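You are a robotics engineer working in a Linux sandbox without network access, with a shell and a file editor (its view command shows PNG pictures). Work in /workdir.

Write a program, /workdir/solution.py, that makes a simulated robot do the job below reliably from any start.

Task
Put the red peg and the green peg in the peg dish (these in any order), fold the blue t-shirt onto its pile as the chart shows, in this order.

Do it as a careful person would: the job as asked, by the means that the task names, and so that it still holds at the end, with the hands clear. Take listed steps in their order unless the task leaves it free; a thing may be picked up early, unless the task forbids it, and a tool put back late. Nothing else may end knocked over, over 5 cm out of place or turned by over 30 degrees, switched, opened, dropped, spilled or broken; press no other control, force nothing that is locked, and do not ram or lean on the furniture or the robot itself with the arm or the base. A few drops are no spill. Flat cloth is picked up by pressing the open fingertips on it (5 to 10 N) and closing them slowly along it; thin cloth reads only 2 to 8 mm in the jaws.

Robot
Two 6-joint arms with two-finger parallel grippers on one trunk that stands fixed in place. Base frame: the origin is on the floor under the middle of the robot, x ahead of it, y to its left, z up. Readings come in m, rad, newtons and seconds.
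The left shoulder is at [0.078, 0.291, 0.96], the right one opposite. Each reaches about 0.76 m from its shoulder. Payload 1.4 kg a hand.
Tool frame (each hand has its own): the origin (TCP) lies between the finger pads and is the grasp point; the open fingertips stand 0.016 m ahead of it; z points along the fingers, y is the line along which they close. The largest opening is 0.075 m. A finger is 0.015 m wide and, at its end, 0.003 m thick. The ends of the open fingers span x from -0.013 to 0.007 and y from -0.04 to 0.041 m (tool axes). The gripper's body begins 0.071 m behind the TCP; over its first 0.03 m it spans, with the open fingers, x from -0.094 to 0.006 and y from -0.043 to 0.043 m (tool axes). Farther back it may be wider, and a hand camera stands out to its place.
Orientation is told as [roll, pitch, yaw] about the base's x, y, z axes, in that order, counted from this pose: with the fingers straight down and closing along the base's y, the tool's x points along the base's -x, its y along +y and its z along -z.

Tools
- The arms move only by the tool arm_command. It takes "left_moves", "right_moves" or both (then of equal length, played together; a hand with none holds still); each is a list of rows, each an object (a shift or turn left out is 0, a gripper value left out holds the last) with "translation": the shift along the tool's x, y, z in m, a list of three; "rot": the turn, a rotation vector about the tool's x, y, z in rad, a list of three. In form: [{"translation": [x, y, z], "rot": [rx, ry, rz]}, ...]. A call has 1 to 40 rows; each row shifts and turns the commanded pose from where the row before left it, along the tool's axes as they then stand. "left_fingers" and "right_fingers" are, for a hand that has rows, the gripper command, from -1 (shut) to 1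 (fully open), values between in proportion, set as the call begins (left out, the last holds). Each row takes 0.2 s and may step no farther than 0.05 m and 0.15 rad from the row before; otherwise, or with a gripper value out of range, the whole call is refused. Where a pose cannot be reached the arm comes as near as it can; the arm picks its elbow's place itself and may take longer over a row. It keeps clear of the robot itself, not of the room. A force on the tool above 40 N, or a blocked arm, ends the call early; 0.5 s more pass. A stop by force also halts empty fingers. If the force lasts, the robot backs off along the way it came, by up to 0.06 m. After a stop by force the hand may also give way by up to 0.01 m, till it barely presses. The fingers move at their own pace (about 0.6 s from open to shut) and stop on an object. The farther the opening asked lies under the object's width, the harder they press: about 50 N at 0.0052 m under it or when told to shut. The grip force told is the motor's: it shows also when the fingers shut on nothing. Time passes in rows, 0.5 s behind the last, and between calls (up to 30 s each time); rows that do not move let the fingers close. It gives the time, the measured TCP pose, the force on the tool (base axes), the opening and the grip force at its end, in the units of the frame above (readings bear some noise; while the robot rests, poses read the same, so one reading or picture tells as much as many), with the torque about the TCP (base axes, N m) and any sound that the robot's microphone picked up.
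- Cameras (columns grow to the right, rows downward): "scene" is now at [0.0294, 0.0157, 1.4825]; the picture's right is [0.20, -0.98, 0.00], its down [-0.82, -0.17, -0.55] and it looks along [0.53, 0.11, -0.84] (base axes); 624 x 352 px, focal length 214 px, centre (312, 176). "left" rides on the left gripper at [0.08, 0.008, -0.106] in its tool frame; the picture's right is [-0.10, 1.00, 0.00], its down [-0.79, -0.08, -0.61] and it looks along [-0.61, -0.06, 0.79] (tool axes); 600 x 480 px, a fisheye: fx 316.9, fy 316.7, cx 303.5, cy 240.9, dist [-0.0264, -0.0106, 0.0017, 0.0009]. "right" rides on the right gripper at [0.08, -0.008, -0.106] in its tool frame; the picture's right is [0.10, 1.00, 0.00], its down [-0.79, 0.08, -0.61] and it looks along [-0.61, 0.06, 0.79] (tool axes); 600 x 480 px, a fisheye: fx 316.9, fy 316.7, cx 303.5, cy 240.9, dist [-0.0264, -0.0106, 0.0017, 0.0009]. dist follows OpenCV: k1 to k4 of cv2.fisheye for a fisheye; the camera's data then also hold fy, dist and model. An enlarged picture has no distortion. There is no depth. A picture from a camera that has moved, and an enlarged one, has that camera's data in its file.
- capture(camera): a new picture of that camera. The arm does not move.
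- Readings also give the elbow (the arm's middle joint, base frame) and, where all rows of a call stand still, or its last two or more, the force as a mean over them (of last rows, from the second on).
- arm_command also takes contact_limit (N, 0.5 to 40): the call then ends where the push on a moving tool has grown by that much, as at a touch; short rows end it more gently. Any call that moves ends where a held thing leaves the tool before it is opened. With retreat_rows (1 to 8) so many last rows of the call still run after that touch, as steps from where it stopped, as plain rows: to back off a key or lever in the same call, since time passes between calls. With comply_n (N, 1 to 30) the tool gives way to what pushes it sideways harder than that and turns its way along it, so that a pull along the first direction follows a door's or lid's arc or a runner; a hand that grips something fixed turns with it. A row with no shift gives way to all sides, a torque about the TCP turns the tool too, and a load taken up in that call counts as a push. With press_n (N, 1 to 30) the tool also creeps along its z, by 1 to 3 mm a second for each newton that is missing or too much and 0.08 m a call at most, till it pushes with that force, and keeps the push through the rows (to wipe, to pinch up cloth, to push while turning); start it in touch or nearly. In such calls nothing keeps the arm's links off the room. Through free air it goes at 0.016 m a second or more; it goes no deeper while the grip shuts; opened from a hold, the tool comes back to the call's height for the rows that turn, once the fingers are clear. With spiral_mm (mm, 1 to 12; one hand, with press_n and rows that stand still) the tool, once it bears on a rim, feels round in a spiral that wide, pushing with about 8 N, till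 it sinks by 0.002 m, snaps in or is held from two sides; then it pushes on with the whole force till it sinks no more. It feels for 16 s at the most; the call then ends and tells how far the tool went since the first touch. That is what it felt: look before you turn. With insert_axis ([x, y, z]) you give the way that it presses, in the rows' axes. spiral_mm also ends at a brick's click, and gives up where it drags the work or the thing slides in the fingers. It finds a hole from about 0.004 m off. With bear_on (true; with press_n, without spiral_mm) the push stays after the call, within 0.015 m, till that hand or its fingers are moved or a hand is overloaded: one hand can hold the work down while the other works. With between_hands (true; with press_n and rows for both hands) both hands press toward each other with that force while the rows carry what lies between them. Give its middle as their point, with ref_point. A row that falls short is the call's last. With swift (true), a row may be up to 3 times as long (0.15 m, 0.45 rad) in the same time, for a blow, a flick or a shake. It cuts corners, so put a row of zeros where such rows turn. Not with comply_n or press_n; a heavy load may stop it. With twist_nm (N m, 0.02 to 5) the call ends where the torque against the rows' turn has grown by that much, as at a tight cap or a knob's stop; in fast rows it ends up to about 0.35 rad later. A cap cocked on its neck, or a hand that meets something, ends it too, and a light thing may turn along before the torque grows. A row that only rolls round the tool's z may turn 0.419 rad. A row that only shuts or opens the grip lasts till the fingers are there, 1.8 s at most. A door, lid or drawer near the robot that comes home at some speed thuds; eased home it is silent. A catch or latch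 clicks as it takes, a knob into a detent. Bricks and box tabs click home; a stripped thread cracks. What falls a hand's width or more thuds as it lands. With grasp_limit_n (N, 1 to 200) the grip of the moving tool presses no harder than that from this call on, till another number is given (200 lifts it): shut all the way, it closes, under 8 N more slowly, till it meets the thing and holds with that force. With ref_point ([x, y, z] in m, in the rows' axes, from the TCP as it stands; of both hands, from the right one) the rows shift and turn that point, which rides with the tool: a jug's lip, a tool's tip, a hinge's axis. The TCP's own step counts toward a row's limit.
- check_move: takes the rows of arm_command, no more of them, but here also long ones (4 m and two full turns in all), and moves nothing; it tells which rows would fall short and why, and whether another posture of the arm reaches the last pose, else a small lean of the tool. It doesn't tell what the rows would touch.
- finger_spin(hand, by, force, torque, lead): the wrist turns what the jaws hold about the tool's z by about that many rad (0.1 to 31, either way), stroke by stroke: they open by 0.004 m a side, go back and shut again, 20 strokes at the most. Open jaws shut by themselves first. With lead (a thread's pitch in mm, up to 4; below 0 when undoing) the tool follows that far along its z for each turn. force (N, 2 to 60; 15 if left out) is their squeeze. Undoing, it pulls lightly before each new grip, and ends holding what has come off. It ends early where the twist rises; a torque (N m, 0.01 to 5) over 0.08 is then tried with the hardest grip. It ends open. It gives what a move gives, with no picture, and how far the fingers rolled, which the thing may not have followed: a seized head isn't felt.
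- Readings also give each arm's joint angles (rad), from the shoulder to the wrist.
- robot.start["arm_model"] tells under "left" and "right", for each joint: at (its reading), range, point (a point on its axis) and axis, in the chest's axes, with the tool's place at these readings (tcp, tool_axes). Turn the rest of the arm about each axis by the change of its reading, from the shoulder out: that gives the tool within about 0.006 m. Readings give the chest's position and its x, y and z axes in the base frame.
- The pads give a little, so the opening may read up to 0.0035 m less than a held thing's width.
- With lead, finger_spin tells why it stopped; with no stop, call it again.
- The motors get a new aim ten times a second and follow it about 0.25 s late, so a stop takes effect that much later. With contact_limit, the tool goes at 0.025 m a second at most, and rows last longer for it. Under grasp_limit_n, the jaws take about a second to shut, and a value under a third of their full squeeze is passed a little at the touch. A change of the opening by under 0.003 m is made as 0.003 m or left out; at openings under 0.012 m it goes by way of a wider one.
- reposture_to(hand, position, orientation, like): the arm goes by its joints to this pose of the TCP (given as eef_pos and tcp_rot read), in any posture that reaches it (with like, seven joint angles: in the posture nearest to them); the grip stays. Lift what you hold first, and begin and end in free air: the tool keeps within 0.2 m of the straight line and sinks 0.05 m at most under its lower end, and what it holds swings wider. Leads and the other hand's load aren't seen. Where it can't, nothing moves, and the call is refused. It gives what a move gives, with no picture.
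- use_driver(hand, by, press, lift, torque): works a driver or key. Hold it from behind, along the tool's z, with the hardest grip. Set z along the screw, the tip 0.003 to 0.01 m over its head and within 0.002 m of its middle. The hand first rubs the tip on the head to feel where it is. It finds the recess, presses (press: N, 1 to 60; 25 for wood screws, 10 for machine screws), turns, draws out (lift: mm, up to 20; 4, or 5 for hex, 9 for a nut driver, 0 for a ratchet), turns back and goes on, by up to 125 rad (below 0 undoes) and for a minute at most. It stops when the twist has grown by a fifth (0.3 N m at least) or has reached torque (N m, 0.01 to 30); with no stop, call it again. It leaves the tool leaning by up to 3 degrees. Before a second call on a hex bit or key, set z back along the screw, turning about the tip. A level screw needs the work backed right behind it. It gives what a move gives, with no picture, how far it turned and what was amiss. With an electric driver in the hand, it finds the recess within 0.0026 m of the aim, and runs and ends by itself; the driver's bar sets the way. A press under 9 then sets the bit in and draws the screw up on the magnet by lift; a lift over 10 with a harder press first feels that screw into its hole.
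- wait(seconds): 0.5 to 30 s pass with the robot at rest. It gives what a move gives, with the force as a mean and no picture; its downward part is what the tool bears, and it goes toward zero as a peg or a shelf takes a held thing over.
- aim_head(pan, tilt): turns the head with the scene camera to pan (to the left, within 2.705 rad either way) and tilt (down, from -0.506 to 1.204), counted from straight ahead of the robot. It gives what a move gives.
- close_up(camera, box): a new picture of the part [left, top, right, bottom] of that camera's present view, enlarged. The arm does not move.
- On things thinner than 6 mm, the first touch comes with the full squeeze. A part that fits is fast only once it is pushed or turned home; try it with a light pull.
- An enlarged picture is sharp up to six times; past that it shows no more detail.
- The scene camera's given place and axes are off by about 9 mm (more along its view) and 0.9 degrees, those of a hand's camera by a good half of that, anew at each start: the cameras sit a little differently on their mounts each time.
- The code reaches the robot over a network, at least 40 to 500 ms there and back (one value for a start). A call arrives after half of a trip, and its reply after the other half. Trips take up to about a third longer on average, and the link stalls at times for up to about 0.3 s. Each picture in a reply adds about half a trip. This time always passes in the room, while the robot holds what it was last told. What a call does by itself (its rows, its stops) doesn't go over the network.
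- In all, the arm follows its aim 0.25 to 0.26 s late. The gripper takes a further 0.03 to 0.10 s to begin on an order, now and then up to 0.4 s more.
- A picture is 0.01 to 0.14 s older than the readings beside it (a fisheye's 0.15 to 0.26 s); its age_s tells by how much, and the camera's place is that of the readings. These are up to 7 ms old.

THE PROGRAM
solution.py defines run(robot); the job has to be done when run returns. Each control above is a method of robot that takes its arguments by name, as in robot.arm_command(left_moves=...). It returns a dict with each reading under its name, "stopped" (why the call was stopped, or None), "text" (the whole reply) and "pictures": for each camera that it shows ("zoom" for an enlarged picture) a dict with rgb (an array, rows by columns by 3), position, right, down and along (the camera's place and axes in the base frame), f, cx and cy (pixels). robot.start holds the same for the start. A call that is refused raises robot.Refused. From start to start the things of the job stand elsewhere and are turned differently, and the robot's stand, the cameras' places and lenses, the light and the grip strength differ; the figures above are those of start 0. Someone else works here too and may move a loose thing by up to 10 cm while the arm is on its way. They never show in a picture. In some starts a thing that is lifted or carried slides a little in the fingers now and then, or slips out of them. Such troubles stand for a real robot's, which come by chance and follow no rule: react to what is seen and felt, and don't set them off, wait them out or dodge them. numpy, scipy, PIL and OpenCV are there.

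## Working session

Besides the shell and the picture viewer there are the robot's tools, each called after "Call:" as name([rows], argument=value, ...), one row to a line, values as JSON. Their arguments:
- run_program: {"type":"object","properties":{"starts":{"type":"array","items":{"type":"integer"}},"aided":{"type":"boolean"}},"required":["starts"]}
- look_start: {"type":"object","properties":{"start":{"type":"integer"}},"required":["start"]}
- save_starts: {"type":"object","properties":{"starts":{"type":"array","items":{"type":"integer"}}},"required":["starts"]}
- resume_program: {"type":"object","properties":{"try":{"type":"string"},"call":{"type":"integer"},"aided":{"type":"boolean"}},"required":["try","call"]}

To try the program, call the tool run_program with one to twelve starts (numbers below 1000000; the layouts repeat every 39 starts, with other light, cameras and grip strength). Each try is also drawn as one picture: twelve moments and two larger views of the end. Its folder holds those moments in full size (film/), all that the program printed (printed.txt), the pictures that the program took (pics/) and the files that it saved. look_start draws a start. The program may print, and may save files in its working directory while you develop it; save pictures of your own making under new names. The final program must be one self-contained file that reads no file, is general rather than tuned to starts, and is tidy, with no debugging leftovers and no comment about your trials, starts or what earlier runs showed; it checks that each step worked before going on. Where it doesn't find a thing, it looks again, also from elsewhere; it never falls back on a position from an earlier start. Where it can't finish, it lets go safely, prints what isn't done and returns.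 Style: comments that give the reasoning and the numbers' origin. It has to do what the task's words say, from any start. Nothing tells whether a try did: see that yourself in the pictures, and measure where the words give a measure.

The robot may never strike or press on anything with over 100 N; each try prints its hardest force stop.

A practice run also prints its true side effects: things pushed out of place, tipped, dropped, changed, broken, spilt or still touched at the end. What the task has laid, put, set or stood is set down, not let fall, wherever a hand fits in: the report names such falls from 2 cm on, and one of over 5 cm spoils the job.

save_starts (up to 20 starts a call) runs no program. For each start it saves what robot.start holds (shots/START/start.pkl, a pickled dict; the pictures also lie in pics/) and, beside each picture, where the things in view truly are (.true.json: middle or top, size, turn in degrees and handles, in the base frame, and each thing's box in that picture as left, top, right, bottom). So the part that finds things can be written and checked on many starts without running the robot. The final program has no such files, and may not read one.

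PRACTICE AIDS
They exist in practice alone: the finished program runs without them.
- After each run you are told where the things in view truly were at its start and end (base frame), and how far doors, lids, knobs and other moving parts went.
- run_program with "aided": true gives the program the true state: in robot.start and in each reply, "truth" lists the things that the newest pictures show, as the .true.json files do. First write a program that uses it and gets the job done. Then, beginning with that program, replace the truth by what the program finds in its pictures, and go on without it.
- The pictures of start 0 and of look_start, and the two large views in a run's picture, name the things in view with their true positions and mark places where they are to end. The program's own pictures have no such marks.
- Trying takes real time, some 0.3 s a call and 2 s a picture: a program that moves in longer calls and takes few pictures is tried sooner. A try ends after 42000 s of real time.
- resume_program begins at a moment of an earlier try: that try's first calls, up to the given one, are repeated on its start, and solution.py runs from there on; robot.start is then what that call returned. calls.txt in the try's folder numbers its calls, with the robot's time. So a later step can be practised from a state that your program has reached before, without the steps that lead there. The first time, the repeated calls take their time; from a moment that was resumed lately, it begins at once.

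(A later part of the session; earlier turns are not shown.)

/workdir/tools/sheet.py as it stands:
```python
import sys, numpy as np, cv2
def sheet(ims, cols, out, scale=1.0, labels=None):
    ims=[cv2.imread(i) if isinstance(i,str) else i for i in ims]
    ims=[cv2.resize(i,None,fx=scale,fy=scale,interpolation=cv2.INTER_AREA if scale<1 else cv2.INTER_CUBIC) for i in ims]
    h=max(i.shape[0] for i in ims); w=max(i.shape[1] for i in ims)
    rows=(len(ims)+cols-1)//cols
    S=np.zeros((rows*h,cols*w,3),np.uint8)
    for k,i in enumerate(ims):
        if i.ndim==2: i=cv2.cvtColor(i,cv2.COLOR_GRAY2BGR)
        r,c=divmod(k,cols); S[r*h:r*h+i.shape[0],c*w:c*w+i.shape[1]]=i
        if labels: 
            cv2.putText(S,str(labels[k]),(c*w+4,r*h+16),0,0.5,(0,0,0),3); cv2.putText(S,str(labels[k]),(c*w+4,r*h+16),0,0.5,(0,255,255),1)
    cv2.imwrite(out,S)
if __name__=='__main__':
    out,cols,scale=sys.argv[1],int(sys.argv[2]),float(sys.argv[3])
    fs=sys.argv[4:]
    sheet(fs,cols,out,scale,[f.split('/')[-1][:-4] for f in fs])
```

View /workdir/view/a.png

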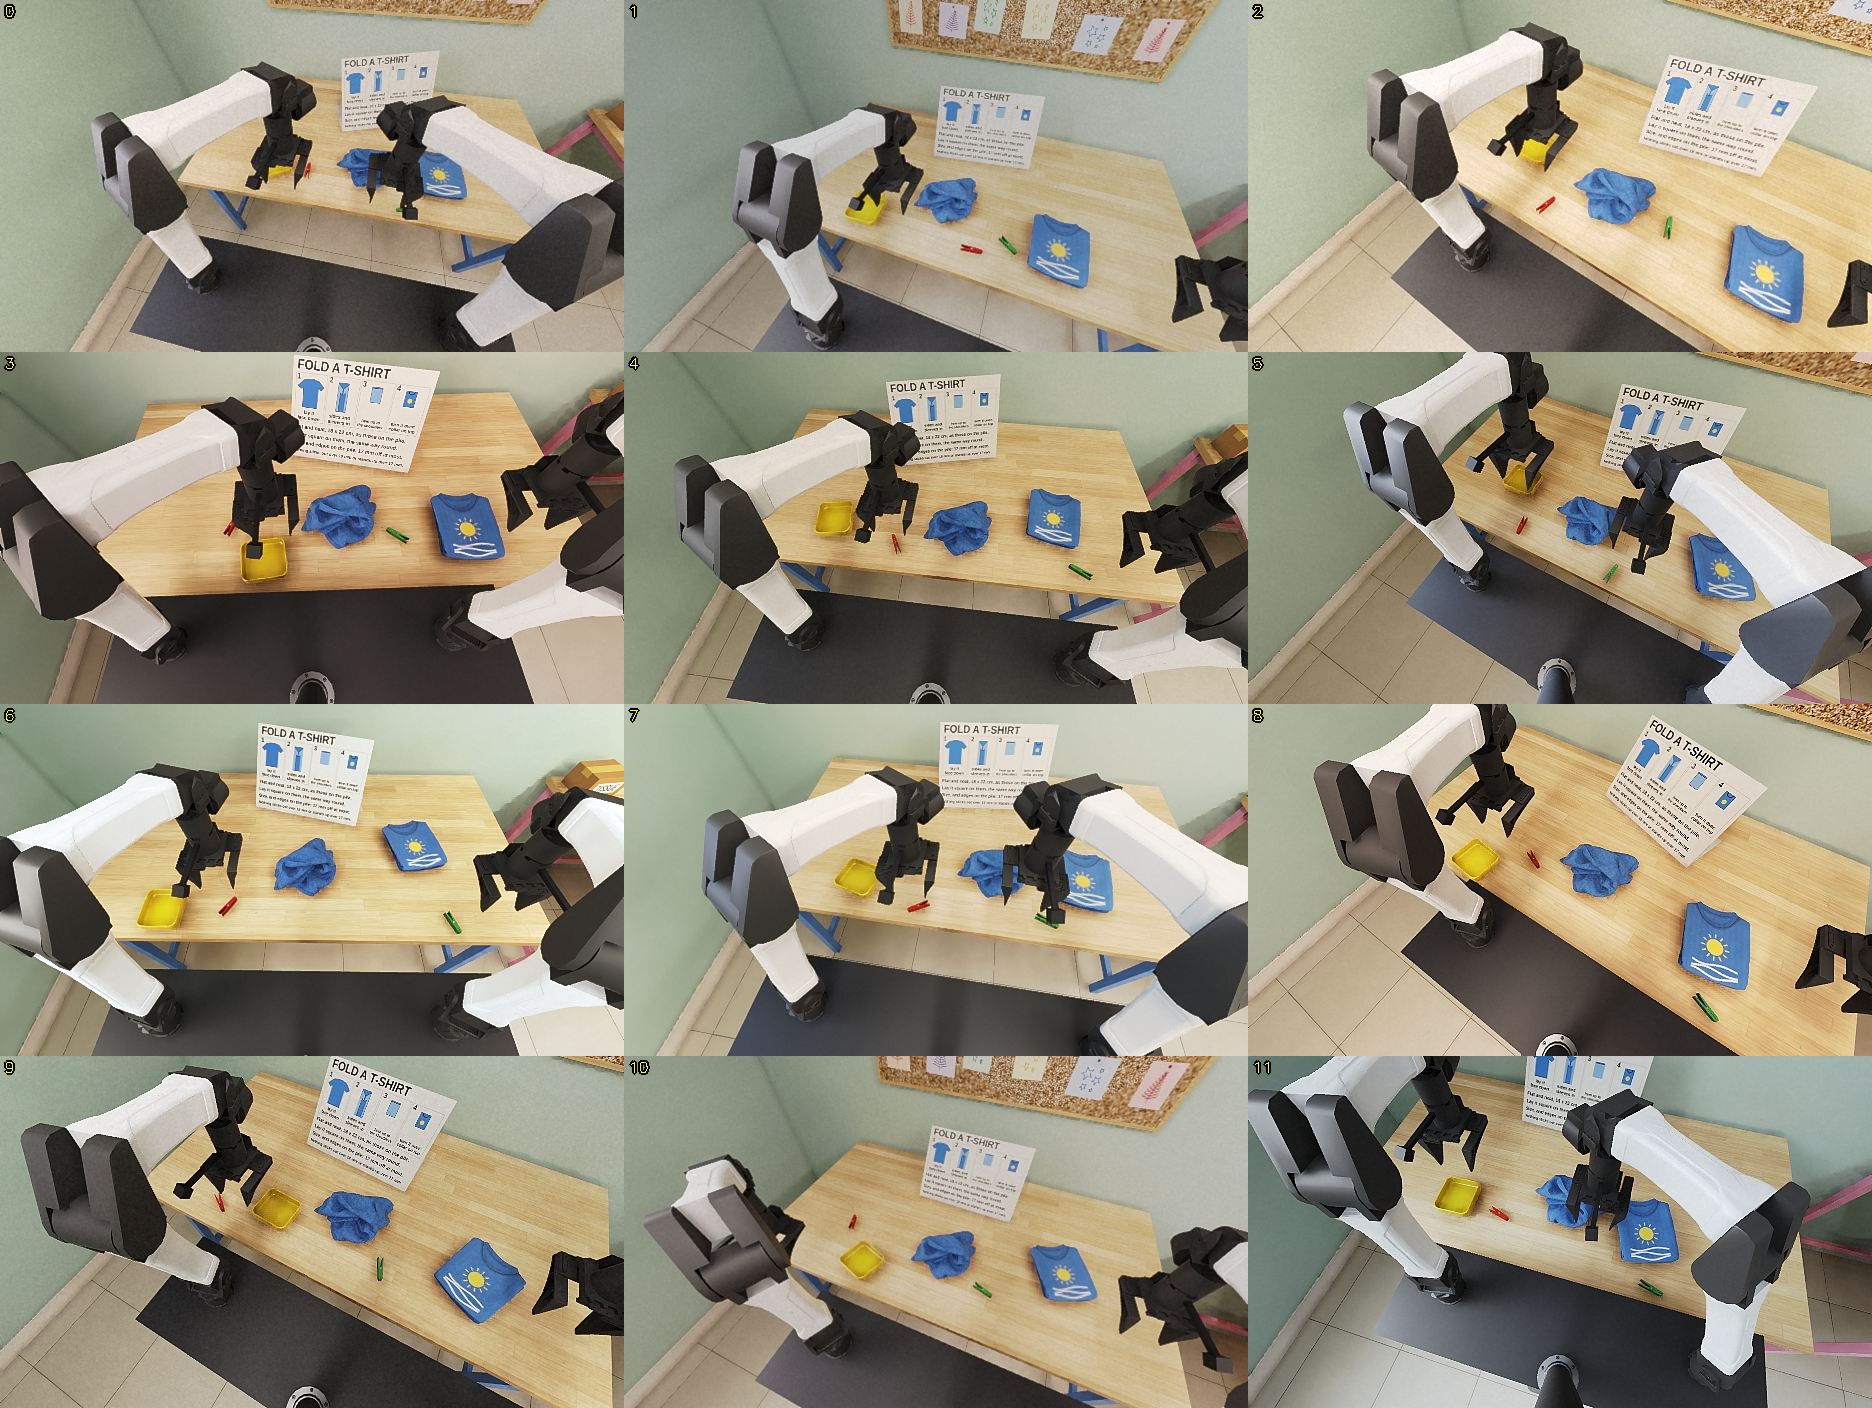

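View /workdir/view/b.png

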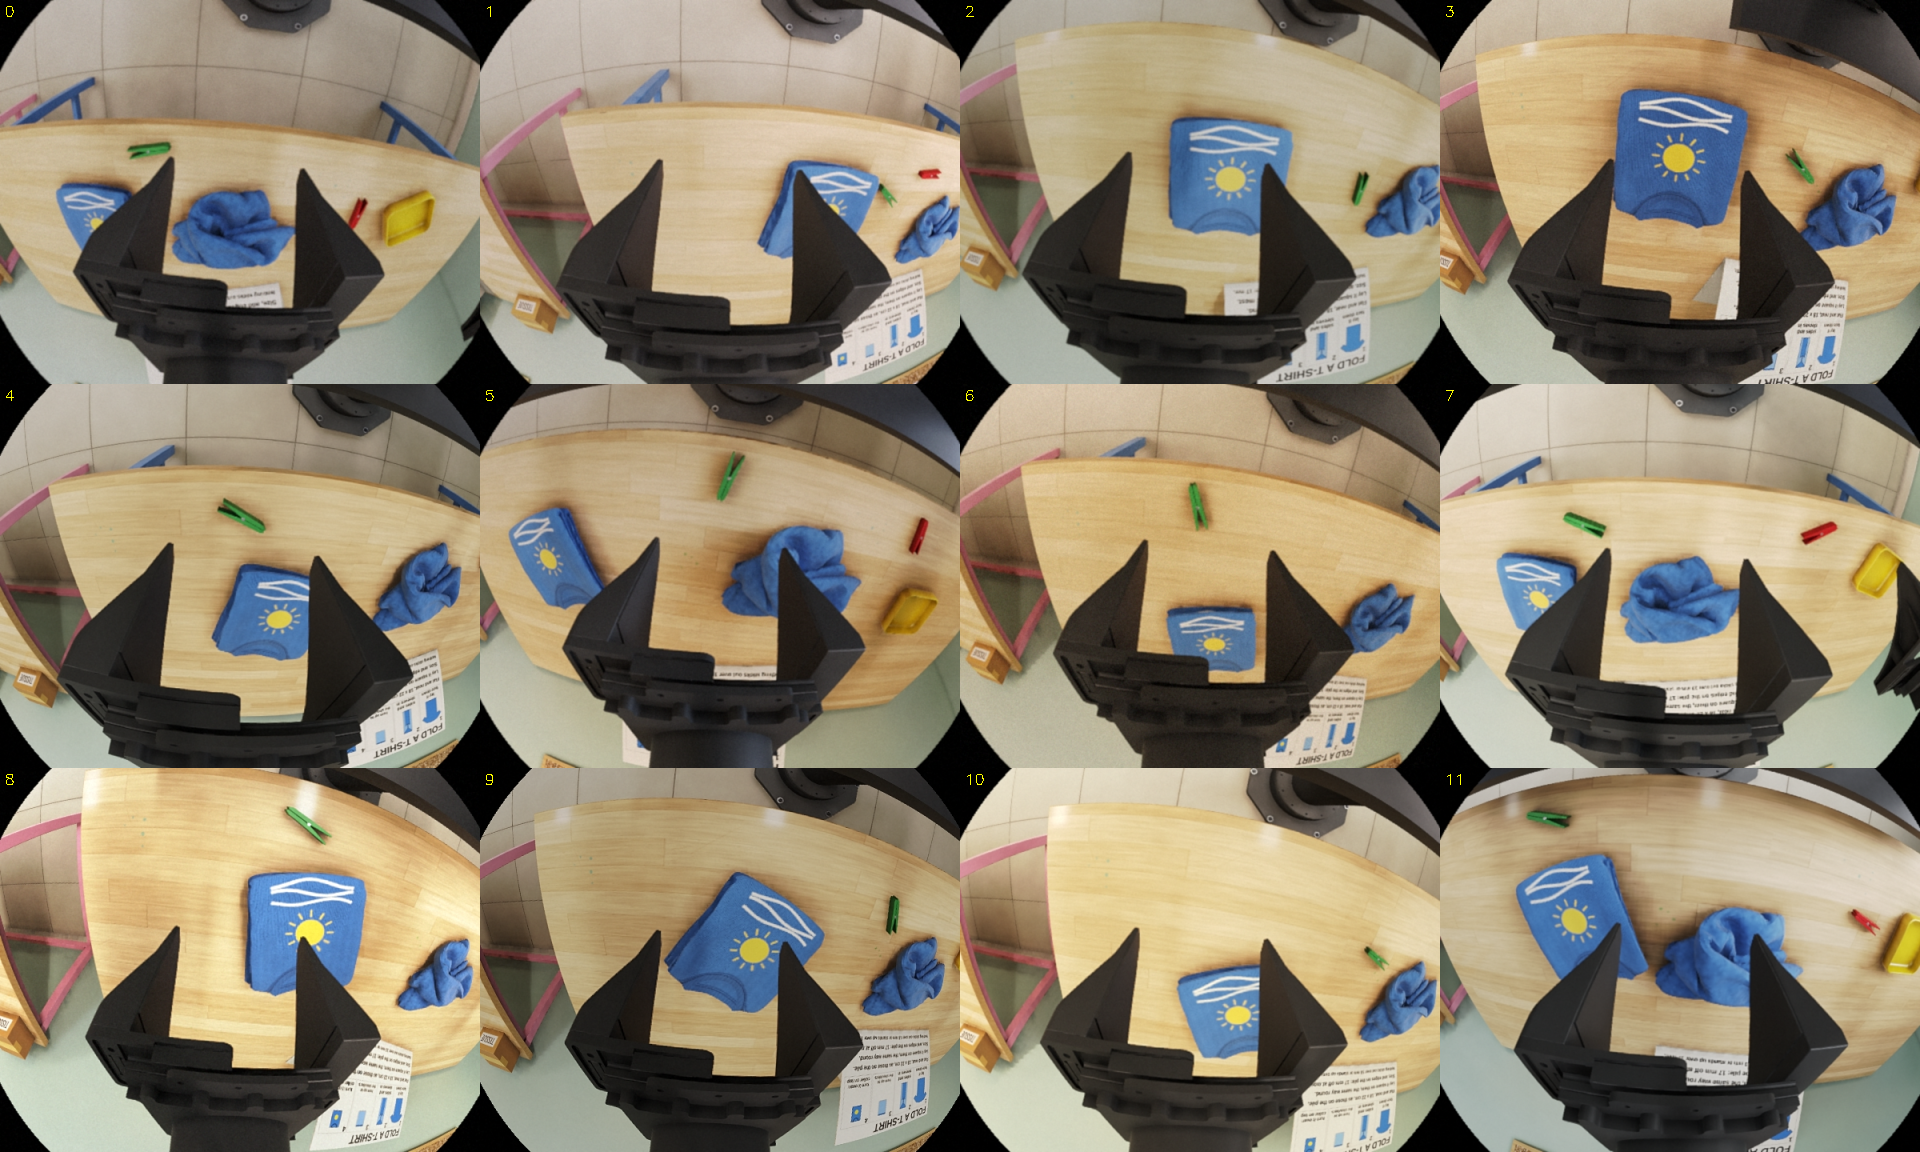

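```bash
cd /workdir; cat > solution.py <<'E'
import time, numpy as np
def run(robot):
    print([k for k in robot.start])
    print(robot.start.get('truth'))
    t=time.time()
    r=robot.close_up(camera='scene',box=[245,10,385,130]); print(time.time()-t); print(r['text']); print({k:v for k,v in r['pictures']['zoom'].items() if k!='rgb'}, r['pictures']['zoom']['rgb'].shape)
    r=robot.close_up(camera='scene',box=[255,15,375,80]); print(r['pictures']['zoom']['rgb'].shape)
    r=robot.close_up(camera='scene',box=[255,65,375,130]); print(r['pictures']['zoom']['rgb'].shape)
    r=robot.close_up(camera='scene',box=[260,120,350,200]); print(r['pictures']['zoom']['rgb'].shape)
    r=robot.close_up(camera='scene',box=[370,105,460,180]); print(r['pictures']['zoom']['rgb'].shape)
    r=robot.capture(camera='scene'); print(r['text'])
    print(r.get('truth'))
    t=time.time()
    r=robot.arm_command(left_moves=[{"translation":[0,0,-0.02],"rot":[0,0,0]}]*3); print(time.time()-t); print(r['text']); print(list(r), list(r['pictures']))
    r=robot.check_move(left_moves=[{"translation":[-0.6,0,0.2],"rot":[0,0,0]}]); print(r)
    r=robot.aim_head(pan=0,tilt=1.0); print(r['text']); print(list(r['pictures']))
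    r=robot.wait(seconds=0.5); print(r['text']); print(list(r['pictures']))
    print([a for a in dir(robot) if not a.startswith('_')])
E
```

```text
(no output)
```

Call:
run_program(starts=[6], aided=true)

```text
start 6: the program ran to its end; ended at 6 s after 10 calls; force stops 0; side effects: none; picture: runs/003_start6/film.png
truly, at the start (base frame, m): peg middle [0.386, 0.258, 0.748], turned -33.0 degrees; peg dish top [0.37, 0.458, 0.744], turned 1.0 degrees; peg middle [0.338, -0.443, 0.748], turned -161.0 degrees; blue t-shirt middle [0.542, 0.009, 0.766], its own corners (two of the hem, then the upper outer ends) [[0.561, 0.01, 0.741], [0.507, 0.049, 0.741], [0.472, 0.073, 0.745], [0.633, -0.031, 0.741]], the middle of its top edge [0.495, 0.114, 0.741], 24% lying open; peg dish middle [0.37, 0.458, 0.755], turned 1.0 degrees; folded blue t-shirt middle [0.638, -0.372, 0.771], turned -78.0 degrees; folded blue t-shirt middle [0.651, -0.371, 0.75], turned -80.0 degrees
truly, at the end (base frame, m): peg middle [0.386, 0.258, 0.748], turned -33.0 degrees; peg dish top [0.37, 0.458, 0.744], turned 1.0 degrees; peg middle [0.338, -0.443, 0.748], turned -161.0 degrees; blue t-shirt middle [0.542, 0.009, 0.766], its own corners (two of the hem, then the upper outer ends) [[0.561, 0.01, 0.741], [0.507, 0.049, 0.741], [0.472, 0.073, 0.745], [0.633, -0.031, 0.741]], the middle of its top edge [0.495, 0.114, 0.741], 24% lying open; peg dish middle [0.37, 0.458, 0.755], turned 1.0 degrees; folded blue t-shirt middle [0.638, -0.372, 0.771], turned -78.0 degrees; folded blue t-shirt middle [0.651, -0.371, 0.75], turned -80.0 degrees
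0.443, 0.748], 'size': [0.072, 0.017, 0.016], 'yaw': -161.0, 'tilt': 0, 'foot_top_z': [0.74, 0.756]}, {'name': 'blue t-shirt', 'centre': [0.542, 0.009, 0.766], 'corners': [[0.528, 0.123, 0.748], [0.426, -0.004, 0.745], [0.517, -0.088, 0.771], [0.67, -0.034, 0.747]], 'top_z': 0.813, 'own_corners': [[0.561, 0.01, 0.741], [0.507, 0.049, 0.741], [0.472, 0.073, 0.745], [0.633, -0.031, 0.741]], 'lies_open': 0.24, 'neck': [0.495, 0.114, 0.741]}, {'name': 'peg dish', 'centre': [0.37, 0.458, 0.755], 'size': [0.13, 0.12, 0.03], 'yaw': 1.0, 'tilt': 0, 'foot_top_z': [0.74, 0.77]}, {'name': 'folded blue t-shirt', 'centre': [0.638, -0.372, 0.771], 'size': [0.189, 0.229, 0.021], 'yaw': -78.0, 'tilt': 0, 'foot_top_z': [0.761, 0.782]}, {'name': 'folded blue t-shirt', 'centre': [0.651, -0.371, 0.75], 'size': [0.189, 0.229, 0.021], 'yaw': -80.0, 'tilt': 0, 'foot_top_z': [0.738, 0.762]}], 'pictures': {}}
t: 4.8
left_eef_pos: [0.3296, 0.2173, 1.0301]
left_tcp_rot: [-0.016, -0.017, 0.0]
left_contact_force: [-2.3, 0.8, -2.5]
left_ft_torque: [-0.01, -0.06, 0.04]
left_gripper_width: 0.0751
left_grip_force: 0.2
left_joint angles: [0.253, 0.201, 0.0, 1.401, 1.518, 1.56, 0.253]
left_elbow: [0.1299, 0.2821, 1.2191]
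right_eef_pos: [0.2814, -0.4319, 0.9732]
right_tcp_rot: [-0.014, 0.014, -0.005]
right_contact_force: [0.7, 0.0, -0.1]
right_ft_torque: [0.02, -0.03, 0.02]
right_gripper_width: 0.0751
right_grip_force: 0.0
right_joint angles: [-0.452, 0.098, 0.0, 1.752, 1.297, 1.59, -0.447]
right_elbow: [0.101, -0.32, 1.223]
chest position: [-0.0001, 0.0001, 0.9599]
chest axes: [[1.0, 0.0, 0.0], [0.0, 1.0, 0.0], [0.0, 0.0, 1.0]]
head pan, tilt: [0.0, 1.002]
[]
t: 6.0
left_eef_pos: [0.3297, 0.2173, 1.0301]
left_tcp_rot: [-0.016, -0.017, 0.0]
left_contact_force: [-2.1, 0.5, -1.9]
left_mean force: [-2.65, 0.38, -1.76]
left_ft_torque: [-0.02, -0.05, 0.03]
left_gripper_width: 0.0751
left_grip_force: 0.0
left_joint angles: [0.253, 0.201, 0.0, 1.4, 1.518, 1.56, 0.253]
left_elbow: [0.1299, 0.2821, 1.2191]
right_eef_pos: [0.2814, -0.4319, 0.9732]
right_tcp_rot: [-0.014, 0.014, -0.005]
right_contact_force: [-0.1, 0.1, 0.3]
right_mean force: [0.02, 0.08, 0.03]
right_ft_torque: [0.0, 0.0, -0.03]
right_gripper_width: 0.0751
right_grip_force: 0.0
right_joint angles: [-0.452, 0.098, 0.0, 1.752, 1.297, 1.59, -0.447]
right_elbow: [0.101, -0.32, 1.223]
chest position: [-0.0001, 0.0001, 0.9599]
chest axes: [[1.0, 0.0, 0.0], [0.0, 1.0, 0.0], [0.0, 0.0, 1.0]]
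head pan, tilt: [0.0, 1.002]
[]
['Refused', 'start']
```

```bash
cd /workdir; ls -R runs/003_start6; cat runs/003_start6/calls.txt; cut -c1-400 runs/003_start6/printed.txt | head -120
```

```text
runs/003_start6:
calls.txt
film
film.png
pics
printed.txt
solution.py

runs/003_start6/film:
00_0s.png
01_0s.png
02_0s.png
03_2s.png
04_2s.png
05_2s.png
06_2s.png
07_2s.png
08_2s.png
09_6s.png
10_6s.png
11_6s.png

runs/003_start6/pics:
000_left.json
000_left.png
000_right.json
000_right.png
000_scene.json
000_scene.png
001_zoom.json
001_zoom.png
002_zoom.json
002_zoom.png
003_zoom.json
003_zoom.png
004_zoom.json
004_zoom.png
005_zoom.json
005_zoom.png
006_scene.json
006_scene.png
1 0.1 s close_up
2 0.5 s close_up
3 0.8 s close_up
4 1.2 s close_up
5 1.5 s close_up
6 1.9 s capture
7 3.3 s arm_command
8 3.5 s check_move
9 4.8 s aim_head
10 6.0 s wait
['stopped', 'text', 't', 'left_eef_pos', 'left_tcp_rot', 'left_contact_force', 'left_ft_torque', 'left_gripper_width', 'left_grip_force', 'left_joint angles', 'left_elbow', 'right_eef_pos', 'right_tcp_rot', 'right_contact_force', 'right_ft_torque', 'right_gripper_width', 'right_grip_force', 'right_joint angles', 'right_elbow', 'chest position', 'chest axes', 'head pan, tilt', 'truth', 'pictures', 
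[{'name': 'peg', 'centre': [0.386, 0.258, 0.748], 'size': [0.072, 0.017, 0.016], 'yaw': -33.0, 'tilt': 0, 'foot_top_z': [0.74, 0.756]}, {'name': 'peg dish', 'top': [0.37, 0.458, 0.744], 'size': [0.122, 0.112], 'yaw': 1.0}, {'name': 'peg', 'centre': [0.338, -0.443, 0.748], 'size': [0.072, 0.017, 0.016], 'yaw': -161.0, 'tilt': 0, 'foot_top_z': [0.74, 0.756]}, {'name': 'blue t-shirt', 'centre': [0.54
1.1718273162841797
2.93 times; it has an f, cx and cy of its own
{'position': array([3.0400e-02, 1.2000e-03, 1.4819e+00]), 'right': array([ 0.0148, -0.9999,  0.    ]), 'down': array([-0.8424, -0.0124, -0.5388]), 'along': array([ 0.5387,  0.008 , -0.8424]), 'f': 758.0, 'cx': 303.2, 'cy': 486.9, 'age_s': 0.042} (352, 624, 3)
(352, 624, 3)
(352, 624, 3)
(352, 624, 3)
(352, 624, 3)
taken
[{'name': 'peg', 'centre': [0.386, 0.258, 0.748], 'size': [0.072, 0.017, 0.016], 'yaw': -33.0, 'tilt': 0, 'foot_top_z': [0.74, 0.756]}, {'name': 'peg dish', 'top': [0.37, 0.458, 0.744], 'size': [0.122, 0.112], 'yaw': 1.0}, {'name': 'peg', 'centre': [0.338, -0.443, 0.748], 'size': [0.072, 0.017, 0.016], 'yaw': -161.0, 'tilt': 0, 'foot_top_z': [0.74, 0.756]}, {'name': 'blue t-shirt', 'centre': [0.54
2.4161767959594727
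t: 3.3
left_eef_pos: [0.3293, 0.2174, 1.0301]
left_tcp_rot: [-0.016, -0.017, 0.0]
left_contact_force: [-3.3, 0.3, -2.8]
left_ft_torque: [0.01, -0.03, -0.04]
left_gripper_width: 0.0751
left_grip_force: 0.1
left_joint angles: [0.253, 0.201, 0.0, 1.401, 1.52, 1.56, 0.253]
left_elbow: [0.1299, 0.2821, 1.2191]
left hand out of reach, approached as far as the arm can: row 3 (row 3: joint 4 at its end (1 is at the shoulder); short by 0.005 m and 0.0 rad)
right_eef_pos: [0.2814, -0.4319, 0.9732]
right_tcp_rot: [-0.014, 0.014, -0.005]
right_contact_force: [0.0, 0.4, -0.1]
right_ft_torque: [-0.02, 0.04, 0.05]
right_gripper_width: 0.0751
right_grip_force: 0.0
right_joint angles: [-0.452, 0.098, 0.0, 1.752, 1.297, 1.59, -0.447]
right_elbow: [0.101, -0.32, 1.223]
left joints allow a turn about the tool's z of: [2.443, -1.745]
chest position: [-0.0001, 0.0001, 0.9599]
chest axes: [[1.0, 0.0, 0.0], [0.0, 1.0, 0.0], [0.0, 0.0, 1.0]]
head pan, tilt: [0.014, 1.002]
['stopped', 'text', 't', 'left_eef_pos', 'left_tcp_rot', 'left_contact_force', 'left_ft_torque', 'left_gripper_width', 'left_grip_force', 'left_joint angles', 'left_elbow', 'left hand out of reach, approached as far as the arm can', 'right_eef_pos', 'right_tcp_rot', 'right_contact_force', 'right_ft_torque', 'right_gripper_width', 'right_grip_force', 'right_joint angles', 'right_elbow', "left joint
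{'stopped': None, 'text': 'left hand would fall short: row 1 (row 1: joint 4 at its end (1 is at the shoulder); short by 0.548 m and 0.0 rad; no clear posture reaches the last pose from here)', 'left hand would fall short': 'row 1 (row 1: joint 4 at its end (1 is at the shoulder); short by 0.548 m and 0.0 rad; no clear posture reaches the last pose from here)', 'truth': [{'name': 'peg', 'centre': 
t: 4.8
left_eef_pos: [0.3296, 0.2173, 1.0301]
left_tcp_rot: [-0.016, -0.017, 0.0]
left_contact_force: [-2.3, 0.8, -2.5]
left_ft_torque: [-0.01, -0.06, 0.04]
left_gripper_width: 0.0751
left_grip_force: 0.2
left_joint angles: [0.253, 0.201, 0.0, 1.401, 1.518, 1.56, 0.253]
left_elbow: [0.1299, 0.2821, 1.2191]
right_eef_pos: [0.2814, -0.4319, 0.9732]
right_tcp_rot: [-0.014, 0.014, -0.005]
right_contact_force: [0.7, 0.0, -0.1]
right_ft_torque: [0.02, -0.03, 0.02]
right_gripper_width: 0.0751
right_grip_force: 0.0
right_joint angles: [-0.452, 0.098, 0.0, 1.752, 1.297, 1.59, -0.447]
right_elbow: [0.101, -0.32, 1.223]
chest position: [-0.0001, 0.0001, 0.9599]
chest axes: [[1.0, 0.0, 0.0], [0.0, 1.0, 0.0], [0.0, 0.0, 1.0]]
head pan, tilt: [0.0, 1.002]
[]
t: 6.0
left_eef_pos: [0.3297, 0.2173, 1.0301]
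left_tcp_rot: [-0.016, -0.017, 0.0]
left_contact_force: [-2.1, 0.5, -1.9]
left_mean force: [-2.65, 0.38, -1.76]
left_ft_torque: [-0.02, -0.05, 0.03]
left_gripper_width: 0.0751
left_grip_force: 0.0
left_joint angles: [0.253, 0.201, 0.0, 1.4, 1.518, 1.56, 0.253]
left_elbow: [0.1299, 0.2821, 1.2191]
right_eef_pos: [0.2814, -0.4319, 0.9732]
right_tcp_rot: [-0.014, 0.014, -0.005]
right_contact_force: [-0.1, 0.1, 0.3]
right_mean force: [0.02, 0.08, 0.03]
right_ft_torque: [0.0, 0.0, -0.03]
right_gripper_width: 0.0751
right_grip_force: 0.0
right_joint angles: [-0.452, 0.098, 0.0, 1.752, 1.297, 1.59, -0.447]
right_elbow: [0.101, -0.32, 1.223]
chest position: [-0.0001, 0.0001, 0.9599]
chest axes: [[1.0, 0.0, 0.0], [0.0, 1.0, 0.0], [0.0, 0.0, 1.0]]
head pan, tilt: [0.0, 1.002]
[]
['Refused', 'start']
```

View /workdir/runs/003_start6/film.png

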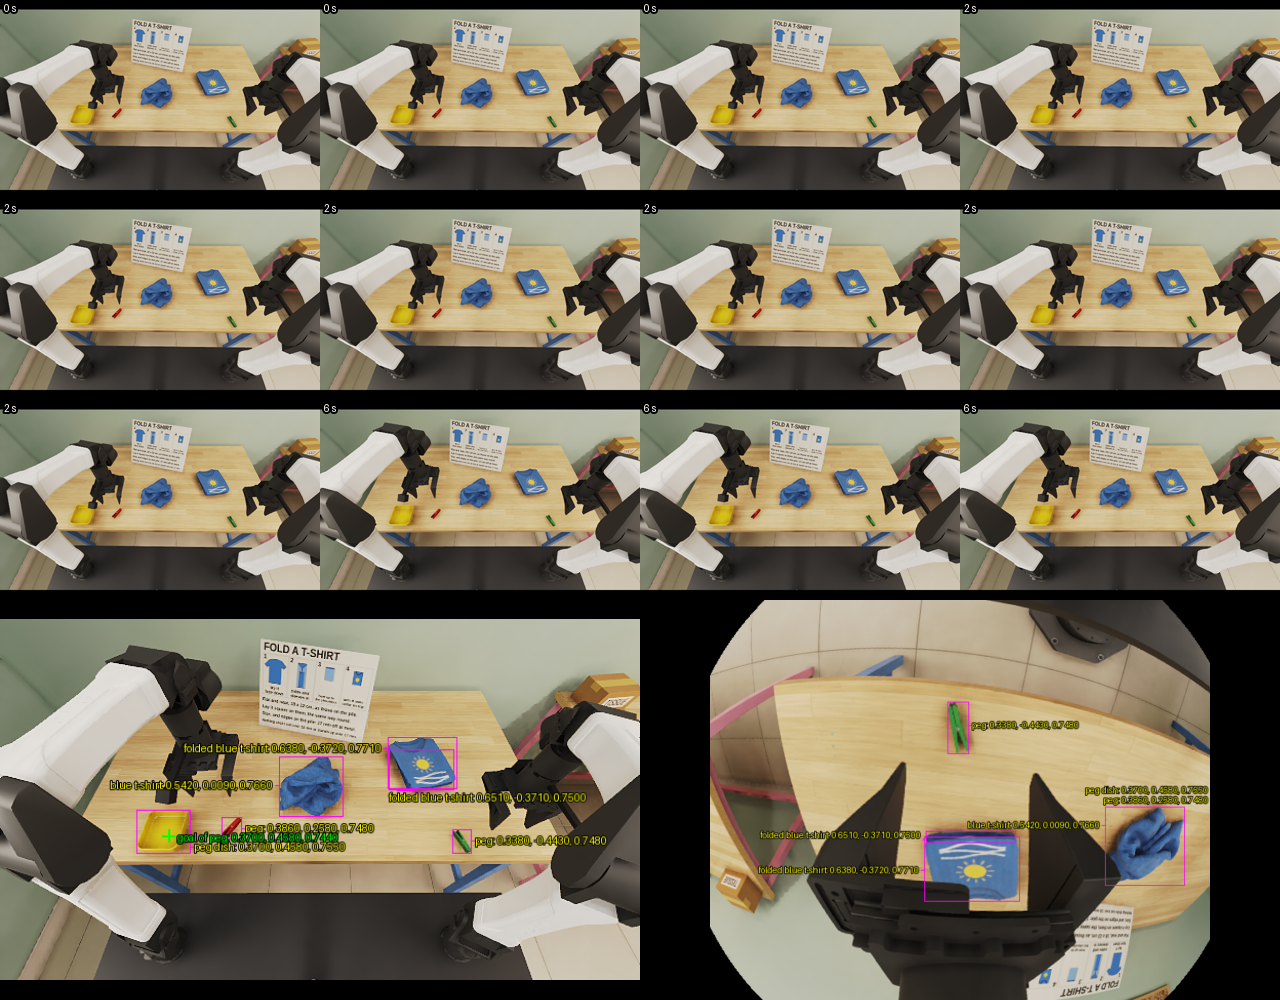

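```bash
cd /workdir; python3 tools/sheet.py view/a.png 2 1.5 runs/003_start6/pics/00[2-5]_zoom.png
```

```text
(no output)
```

View /workdir/view/a.png

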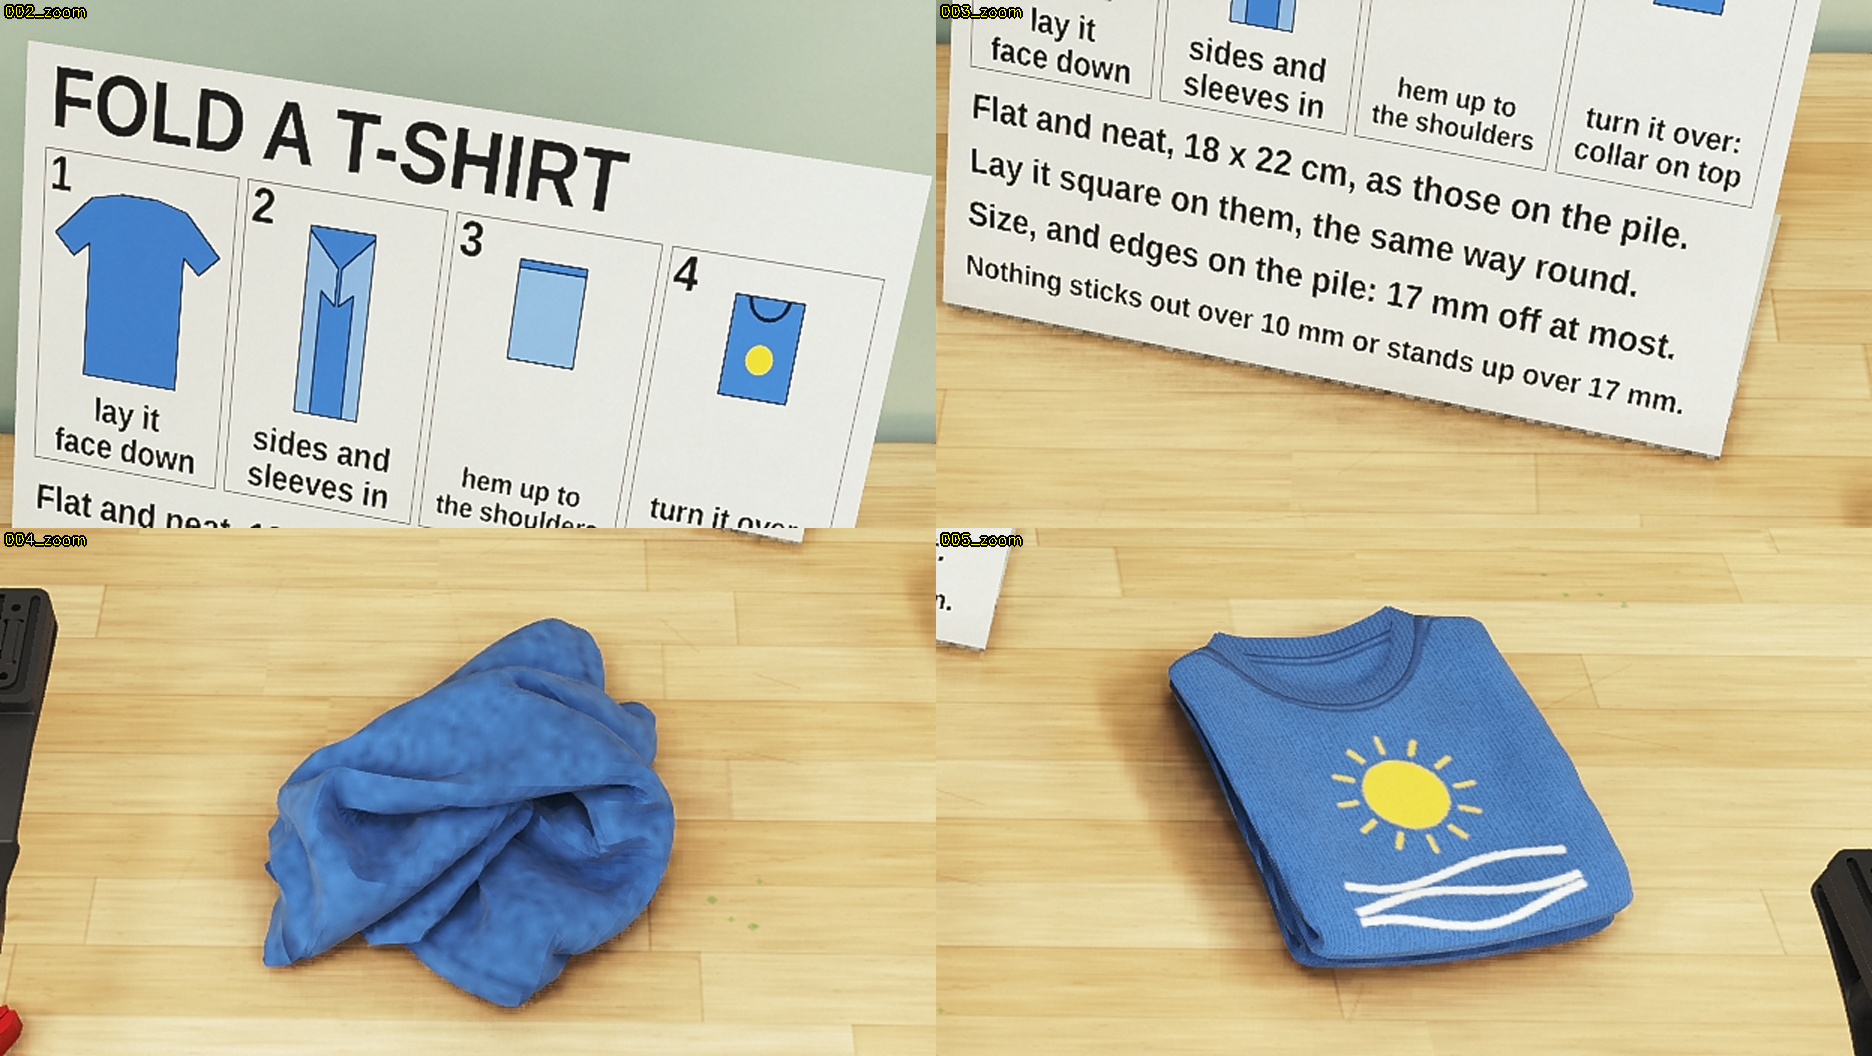

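```bash
mkdir -p /workdir/src; cd /workdir; cat > src/kin.py <<'E'
import numpy as np
from scipy.spatial.transform import Rotation as Rot
DOWN = np.diag([-1.0, 1.0, -1.0])
SIDE = {'left': 1.0, 'right': -1.0}
L0, L1, L2, L3, BEND = 0.02, 0.264, 0.2523, 0.0739, 0.2401
W2T = np.array([0.044, 0.0, 0.1664])
LO = np.array([-2.583, -1.536, 0.035, -1.536, 0.035, -2.059]); HI = np.array([3.019, 2.059, 3.054, 1.536, 3.107, 2.059])
def rpy2R(rpy): return Rot.from_euler('xyz', rpy).as_matrix() @ DOWN
def R2rpy(R): return Rot.from_matrix(R @ DOWN.T).as_euler('xyz')
def ik(hand, p, R):
    s = SIDE[hand]
    w = np.asarray(p) - R @ W2T - np.array([0.06, 0.3 * s, 0.96])
    a = np.arctan2(w[1], w[0])
    u = np.array([np.cos(a), np.sin(a), 0]); v = np.array([-np.sin(a), np.cos(a), 0])
    z = R[:, 2]
    phi = np.arctan2(z @ u, z[2])
    if phi < -1.0: phi += 2 * np.pi
    yaw = np.arcsin(np.clip(z @ v, -1, 1))
    d = np.sin(phi) * u + np.cos(phi) * np.array([0, 0, 1.0])
    n = -np.cos(phi) * u + np.sin(phi) * np.array([0, 0, 1.0])
    x0 = -n; y0 = np.cross(z, x0)
    roll = np.arctan2(R[:, 0] @ y0, R[:, 0] @ x0)
    r = w @ u - L0 - L3 * np.sin(phi); h = w[2] - L3 * np.cos(phi)
    c = (r * r + h * h - L1 * L1 - L2 * L2) / (2 * L1 * L2)
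    if abs(c) > 1: return None
    e = np.arccos(c)
    q1 = np.arctan2(r, h) - np.arctan2(L2 * np.sin(e), L1 + L2 * np.cos(e))
    q2 = e + BEND
    return np.array([-s * a, q1, q2, phi - q1 - q2, np.pi / 2 + s * yaw, -s * roll])
E
python3 - <<'E'
import sys,pickle; sys.path.insert(0,'src')
from kin import *
np.set_printoptions(precision=4,suppress=True)
for i in range(0,39,5):
    s=pickle.load(open(f'shots/{i}/start.pkl','rb'))
    for h in ['left','right']:
        m=s['arm_model'][h]
        R=np.array(m['tool_axes']).T
        q=ik(h,np.array(m['tcp'])+[0,0,0.96],R)
        print(i,h,q-np.delete(m['at'],2), np.abs(rpy2R(s[h+'_tcp_rot'])-R).max(), s[h+'_eef_pos'], s[h+'_tcp_rot'])
E
```

```text
0 left [-0.0002 -0.0001 -0.0001  0.0002  0.     -0.    ] 0.000299971500070024 [0.2973, 0.1497, 1.0092] [-0.016, -0.004, -0.003]
0 right [ 0.      0.     -0.0001  0.0001  0.      0.    ] 0.0007000779995876018 [0.3124, -0.1175, 0.976] [0.018, -0.007, 0.003]
5 left [ 0.0002 -0.0003  0.0005 -0.     -0.0001  0.0002] 0.0002002708301823081 [0.2995, 0.2998, 1.0302] [0.01, -0.01, -0.005]
5 right [-0.0002 -0.0002  0.0006 -0.0002 -0.     -0.0001] 0.0008988088733517877 [0.275, -0.0209, 0.9759] [0.007, -0.018, 0.002]
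10 left [ 0.0001 -0.0003  0.0001 -0.     -0.0001 -0.    ] 0.0009000419998636002 [0.1583, 0.5373, 0.974] [0.005, 0.0, 0.003]
10 right [ 0.0002 -0.0002  0.0002  0.0001  0.      0.0001] 0.000636935182145038 [0.3142, -0.3491, 0.9689] [-0.019, 0.023, 0.0]
15 left [-0.0001 -0.0003  0.0001  0.0001  0.     -0.0001] 0.0010450410157413232 [0.2983, 0.1551, 0.9752] [0.005, -0.015, -0.003]
15 right [-0.0002 -0.0002  0.      0.0002 -0.0001 -0.0002] 0.000599496007905537 [0.267, -0.0632, 0.9754] [0.0, -0.012, 0.006]
20 left [-0.0002 -0.0003  0.0005 -0.0003 -0.0001 -0.0002] 0.0009238500767874541 [0.2956, 0.1533, 0.9755] [-0.012, 0.002, -0.002]
20 right [ 0.0001 -0.0001  0.0001  0.      0.      0.0001] 0.0008984205595400363 [0.2565, -0.0823, 1.0203] [-0.002, 0.018, 0.009]
25 left [-0.     -0.0003  0.0001  0.0002  0.     -0.0002] 0.0012007716496497609 [0.3317, 0.3198, 0.9752] [-0.01, -0.011, -0.012]
25 right [-0.     -0.0004  0.0005 -0.0001 -0.      0.    ] 0.0010998026699989107 [0.2744, 0.0142, 0.9757] [0.002, -0.014, 0.005]
30 left [ 0.     -0.0002  0.      0.0001  0.      0.0001] 0.000999317342071416 [0.2827, 0.1783, 1.0183] [-0.016, -0.007, 0.0]
30 right [ 0.0001 -0.0002 -0.0001  0.0002 -0.0001  0.    ] 0.0010000308332622906 [0.3062, -0.1298, 0.9756] [0.012, -0.002, 0.005]
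35 left [ 0.0003 -0.0002  0.0001  0.0002  0.      0.0003] 0.0006516207403604729 [0.1868, 0.5304, 0.9735] [0.012, 0.012, 0.004]
35 right [-0.     -0.     -0.0003  0.0003 -0.      0.0001] 0.000499317342071412 [0.3073, -0.376, 0.9711] [-0.009, 0.016, -0.003]
```

```bash
cd /workdir; cat > src/exp.py <<'E'
import time
np.set_printoptions(precision=4,suppress=True,linewidth=200)
def ori(az=0.0, tilt=0.0, roll=0.0):
    """fingers lean outward by tilt toward azimuth az; then the tool is turned about the vertical-like axis by roll"""
    return (Rot.from_euler('z',az)*Rot.from_euler('y',-tilt)*Rot.from_euler('z',roll)).as_matrix()@DOWN
class Bot:
    def __init__(s, robot):
        s.r=robot; s.last=robot.start; s.t0=time.time()
        s.cmd={h:s.meas(h) for h in SIDE}
    def meas(s,h): return np.array(s.last[h+'_eef_pos']), rpy2R(s.last[h+'_tcp_rot'])
    def rows(s,poses,start):
        p,R=start; out=[]
        for q,Q in poses:
            out.append({'translation':(R.T@(q-p)).tolist(),'rot':Rot.from_matrix(R.T@Q).as_rotvec().tolist()}); p,R=q,Q
        return out
    def go(s, step=0.04, rstep=0.13, n=None, fingers=None, opts=None, rebase=False, **goal):
        """goal: hand=[(p,R),...]"""
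        goal={h:(g if isinstance(g,list) else [g]) for h,g in goal.items()}
        if rebase:
            for h in goal: s.cmd[h]=s.meas(h)
        K=len(next(iter(goal.values()))); path={h:[] for h in goal}; cur=dict(s.cmd)
        for k in range(K):
            m=1; seg={}
            for h in goal:
                p,R=cur[h]; q,Q=goal[h][k]; q=p if q is None else np.array(q,float); Q=R if Q is None else Q
                w=Rot.from_matrix(R.T@Q).as_rotvec(); seg[h]=(p,R,q,w); cur[h]=(q,Q)
                m=max(m,int(np.ceil(np.linalg.norm(q-p)/step)),int(np.ceil(np.linalg.norm(w)/rstep)))
            if n: m=n if np.isscalar(n) else n[k]
            for h in goal:
                p,R,q,w=seg[h]
                path[h]+=[(p+(q-p)*i/m,R@Rot.from_rotvec(w*i/m).as_matrix()) for i in range(1,m+1)]
        N=len(next(iter(path.values())))
        for i in range(0,N,40):
            kw=dict(opts or {})
            for h in goal:
                kw[h+'_moves']=s.rows(path[h][i:i+40],s.cmd[h]); s.cmd[h]=path[h][i:i+40][-1]
                if fingers is not None:
                    f=fingers.get(h) if isinstance(fingers,dict) else fingers
                    if f is not None: kw[h+'_fingers']=f
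            t=time.time(); s.last=r=s.r.arm_command(**kw)
            msg=f"t={r['t']} real {time.time()-t:.1f} stop={r['stopped']}"
            for h in goal:
                p,R=s.meas(h); msg+=f"\n   {h} p={p} err={(p-s.cmd[h][0])*1000} rerr={np.degrees(Rot.from_matrix(R@s.cmd[h][1].T).as_rotvec()).round(1)} F={r[h+'_contact_force']} w={r[h+'_gripper_width']} gf={r[h+'_grip_force']}"
            std=('t','chest','head','left_','right_')
            for l in r['text'].split('\n'):
                if not l.startswith(('t:','chest','head','left_','right_','left joints allow','right joints allow')): msg+='\n   !! '+l
            print(msg)
            if r['stopped']:
                for h in goal: s.cmd[h]=s.meas(h)
                break
        return r
    def snap(s,cam='scene',box=None):
        r=s.r.capture(camera=cam) if box is None else s.r.close_up(camera=cam,box=box)
        for t in r.get('truth',[]):
            if t['name']=='blue t-shirt': print('   shirt',{k:v for k,v in t.items() if k not in('name','box')})
        return next(iter(r['pictures'].values()))
E
cat > e.py <<'E'
def run(robot):
    b=Bot(robot)
    D=ori()
    b.go(left=([0.3,0.3,0.95],D), right=([0.3,-0.3,0.95],D))
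    b.go(left=(None,None), right=(None,None))
    b.go(left=(None,None), right=(None,None))
    b.go(left=([0.3,0.3,0.85],D), right=([0.3,-0.3,0.85],D))
    b.go(left=([0.3,0.3,0.851],D), right=([0.3,-0.3,0.851],D))
    b.go(left=([0.3,0.3,0.852],D), right=([0.3,-0.3,0.852],D))
    b.go(left=([0.3,0.3,0.95],D), right=([0.40,-0.25,0.80],D))
    b.go(right=([0.40,-0.25,0.73],D),opts=dict(contact_limit=6))
    b.go(right=(None,None))
    b.go(right=(None,None),n=5,opts=dict(press_n=7))
    b.go(right=(None,None))
    b.snap('right')
    b.go(right=([0.3,-0.4,0.95],D))
    R=ori(-0.5,0.5,0)
    b.go(left=[([0.45,0.05,0.92],R),([0.54,0.01,0.85],R)])
    b.snap('left')
    b.go(left=([0.54,0.01,0.74],R),opts=dict(contact_limit=6))
    b.snap('left')
    b.go(left=(None,None),n=5,fingers=-1)
    b.snap('left')
    b.go(left=[([0.5,0.02,0.95],R),([0.5,0.02,1.25],ori(-0.5,1.5,0))])
    b.snap('scene',[190,0,440,230])
    b.snap('scene')
E
cat src/kin.py src/exp.py e.py > solution.py
```

```text
(no output)
```

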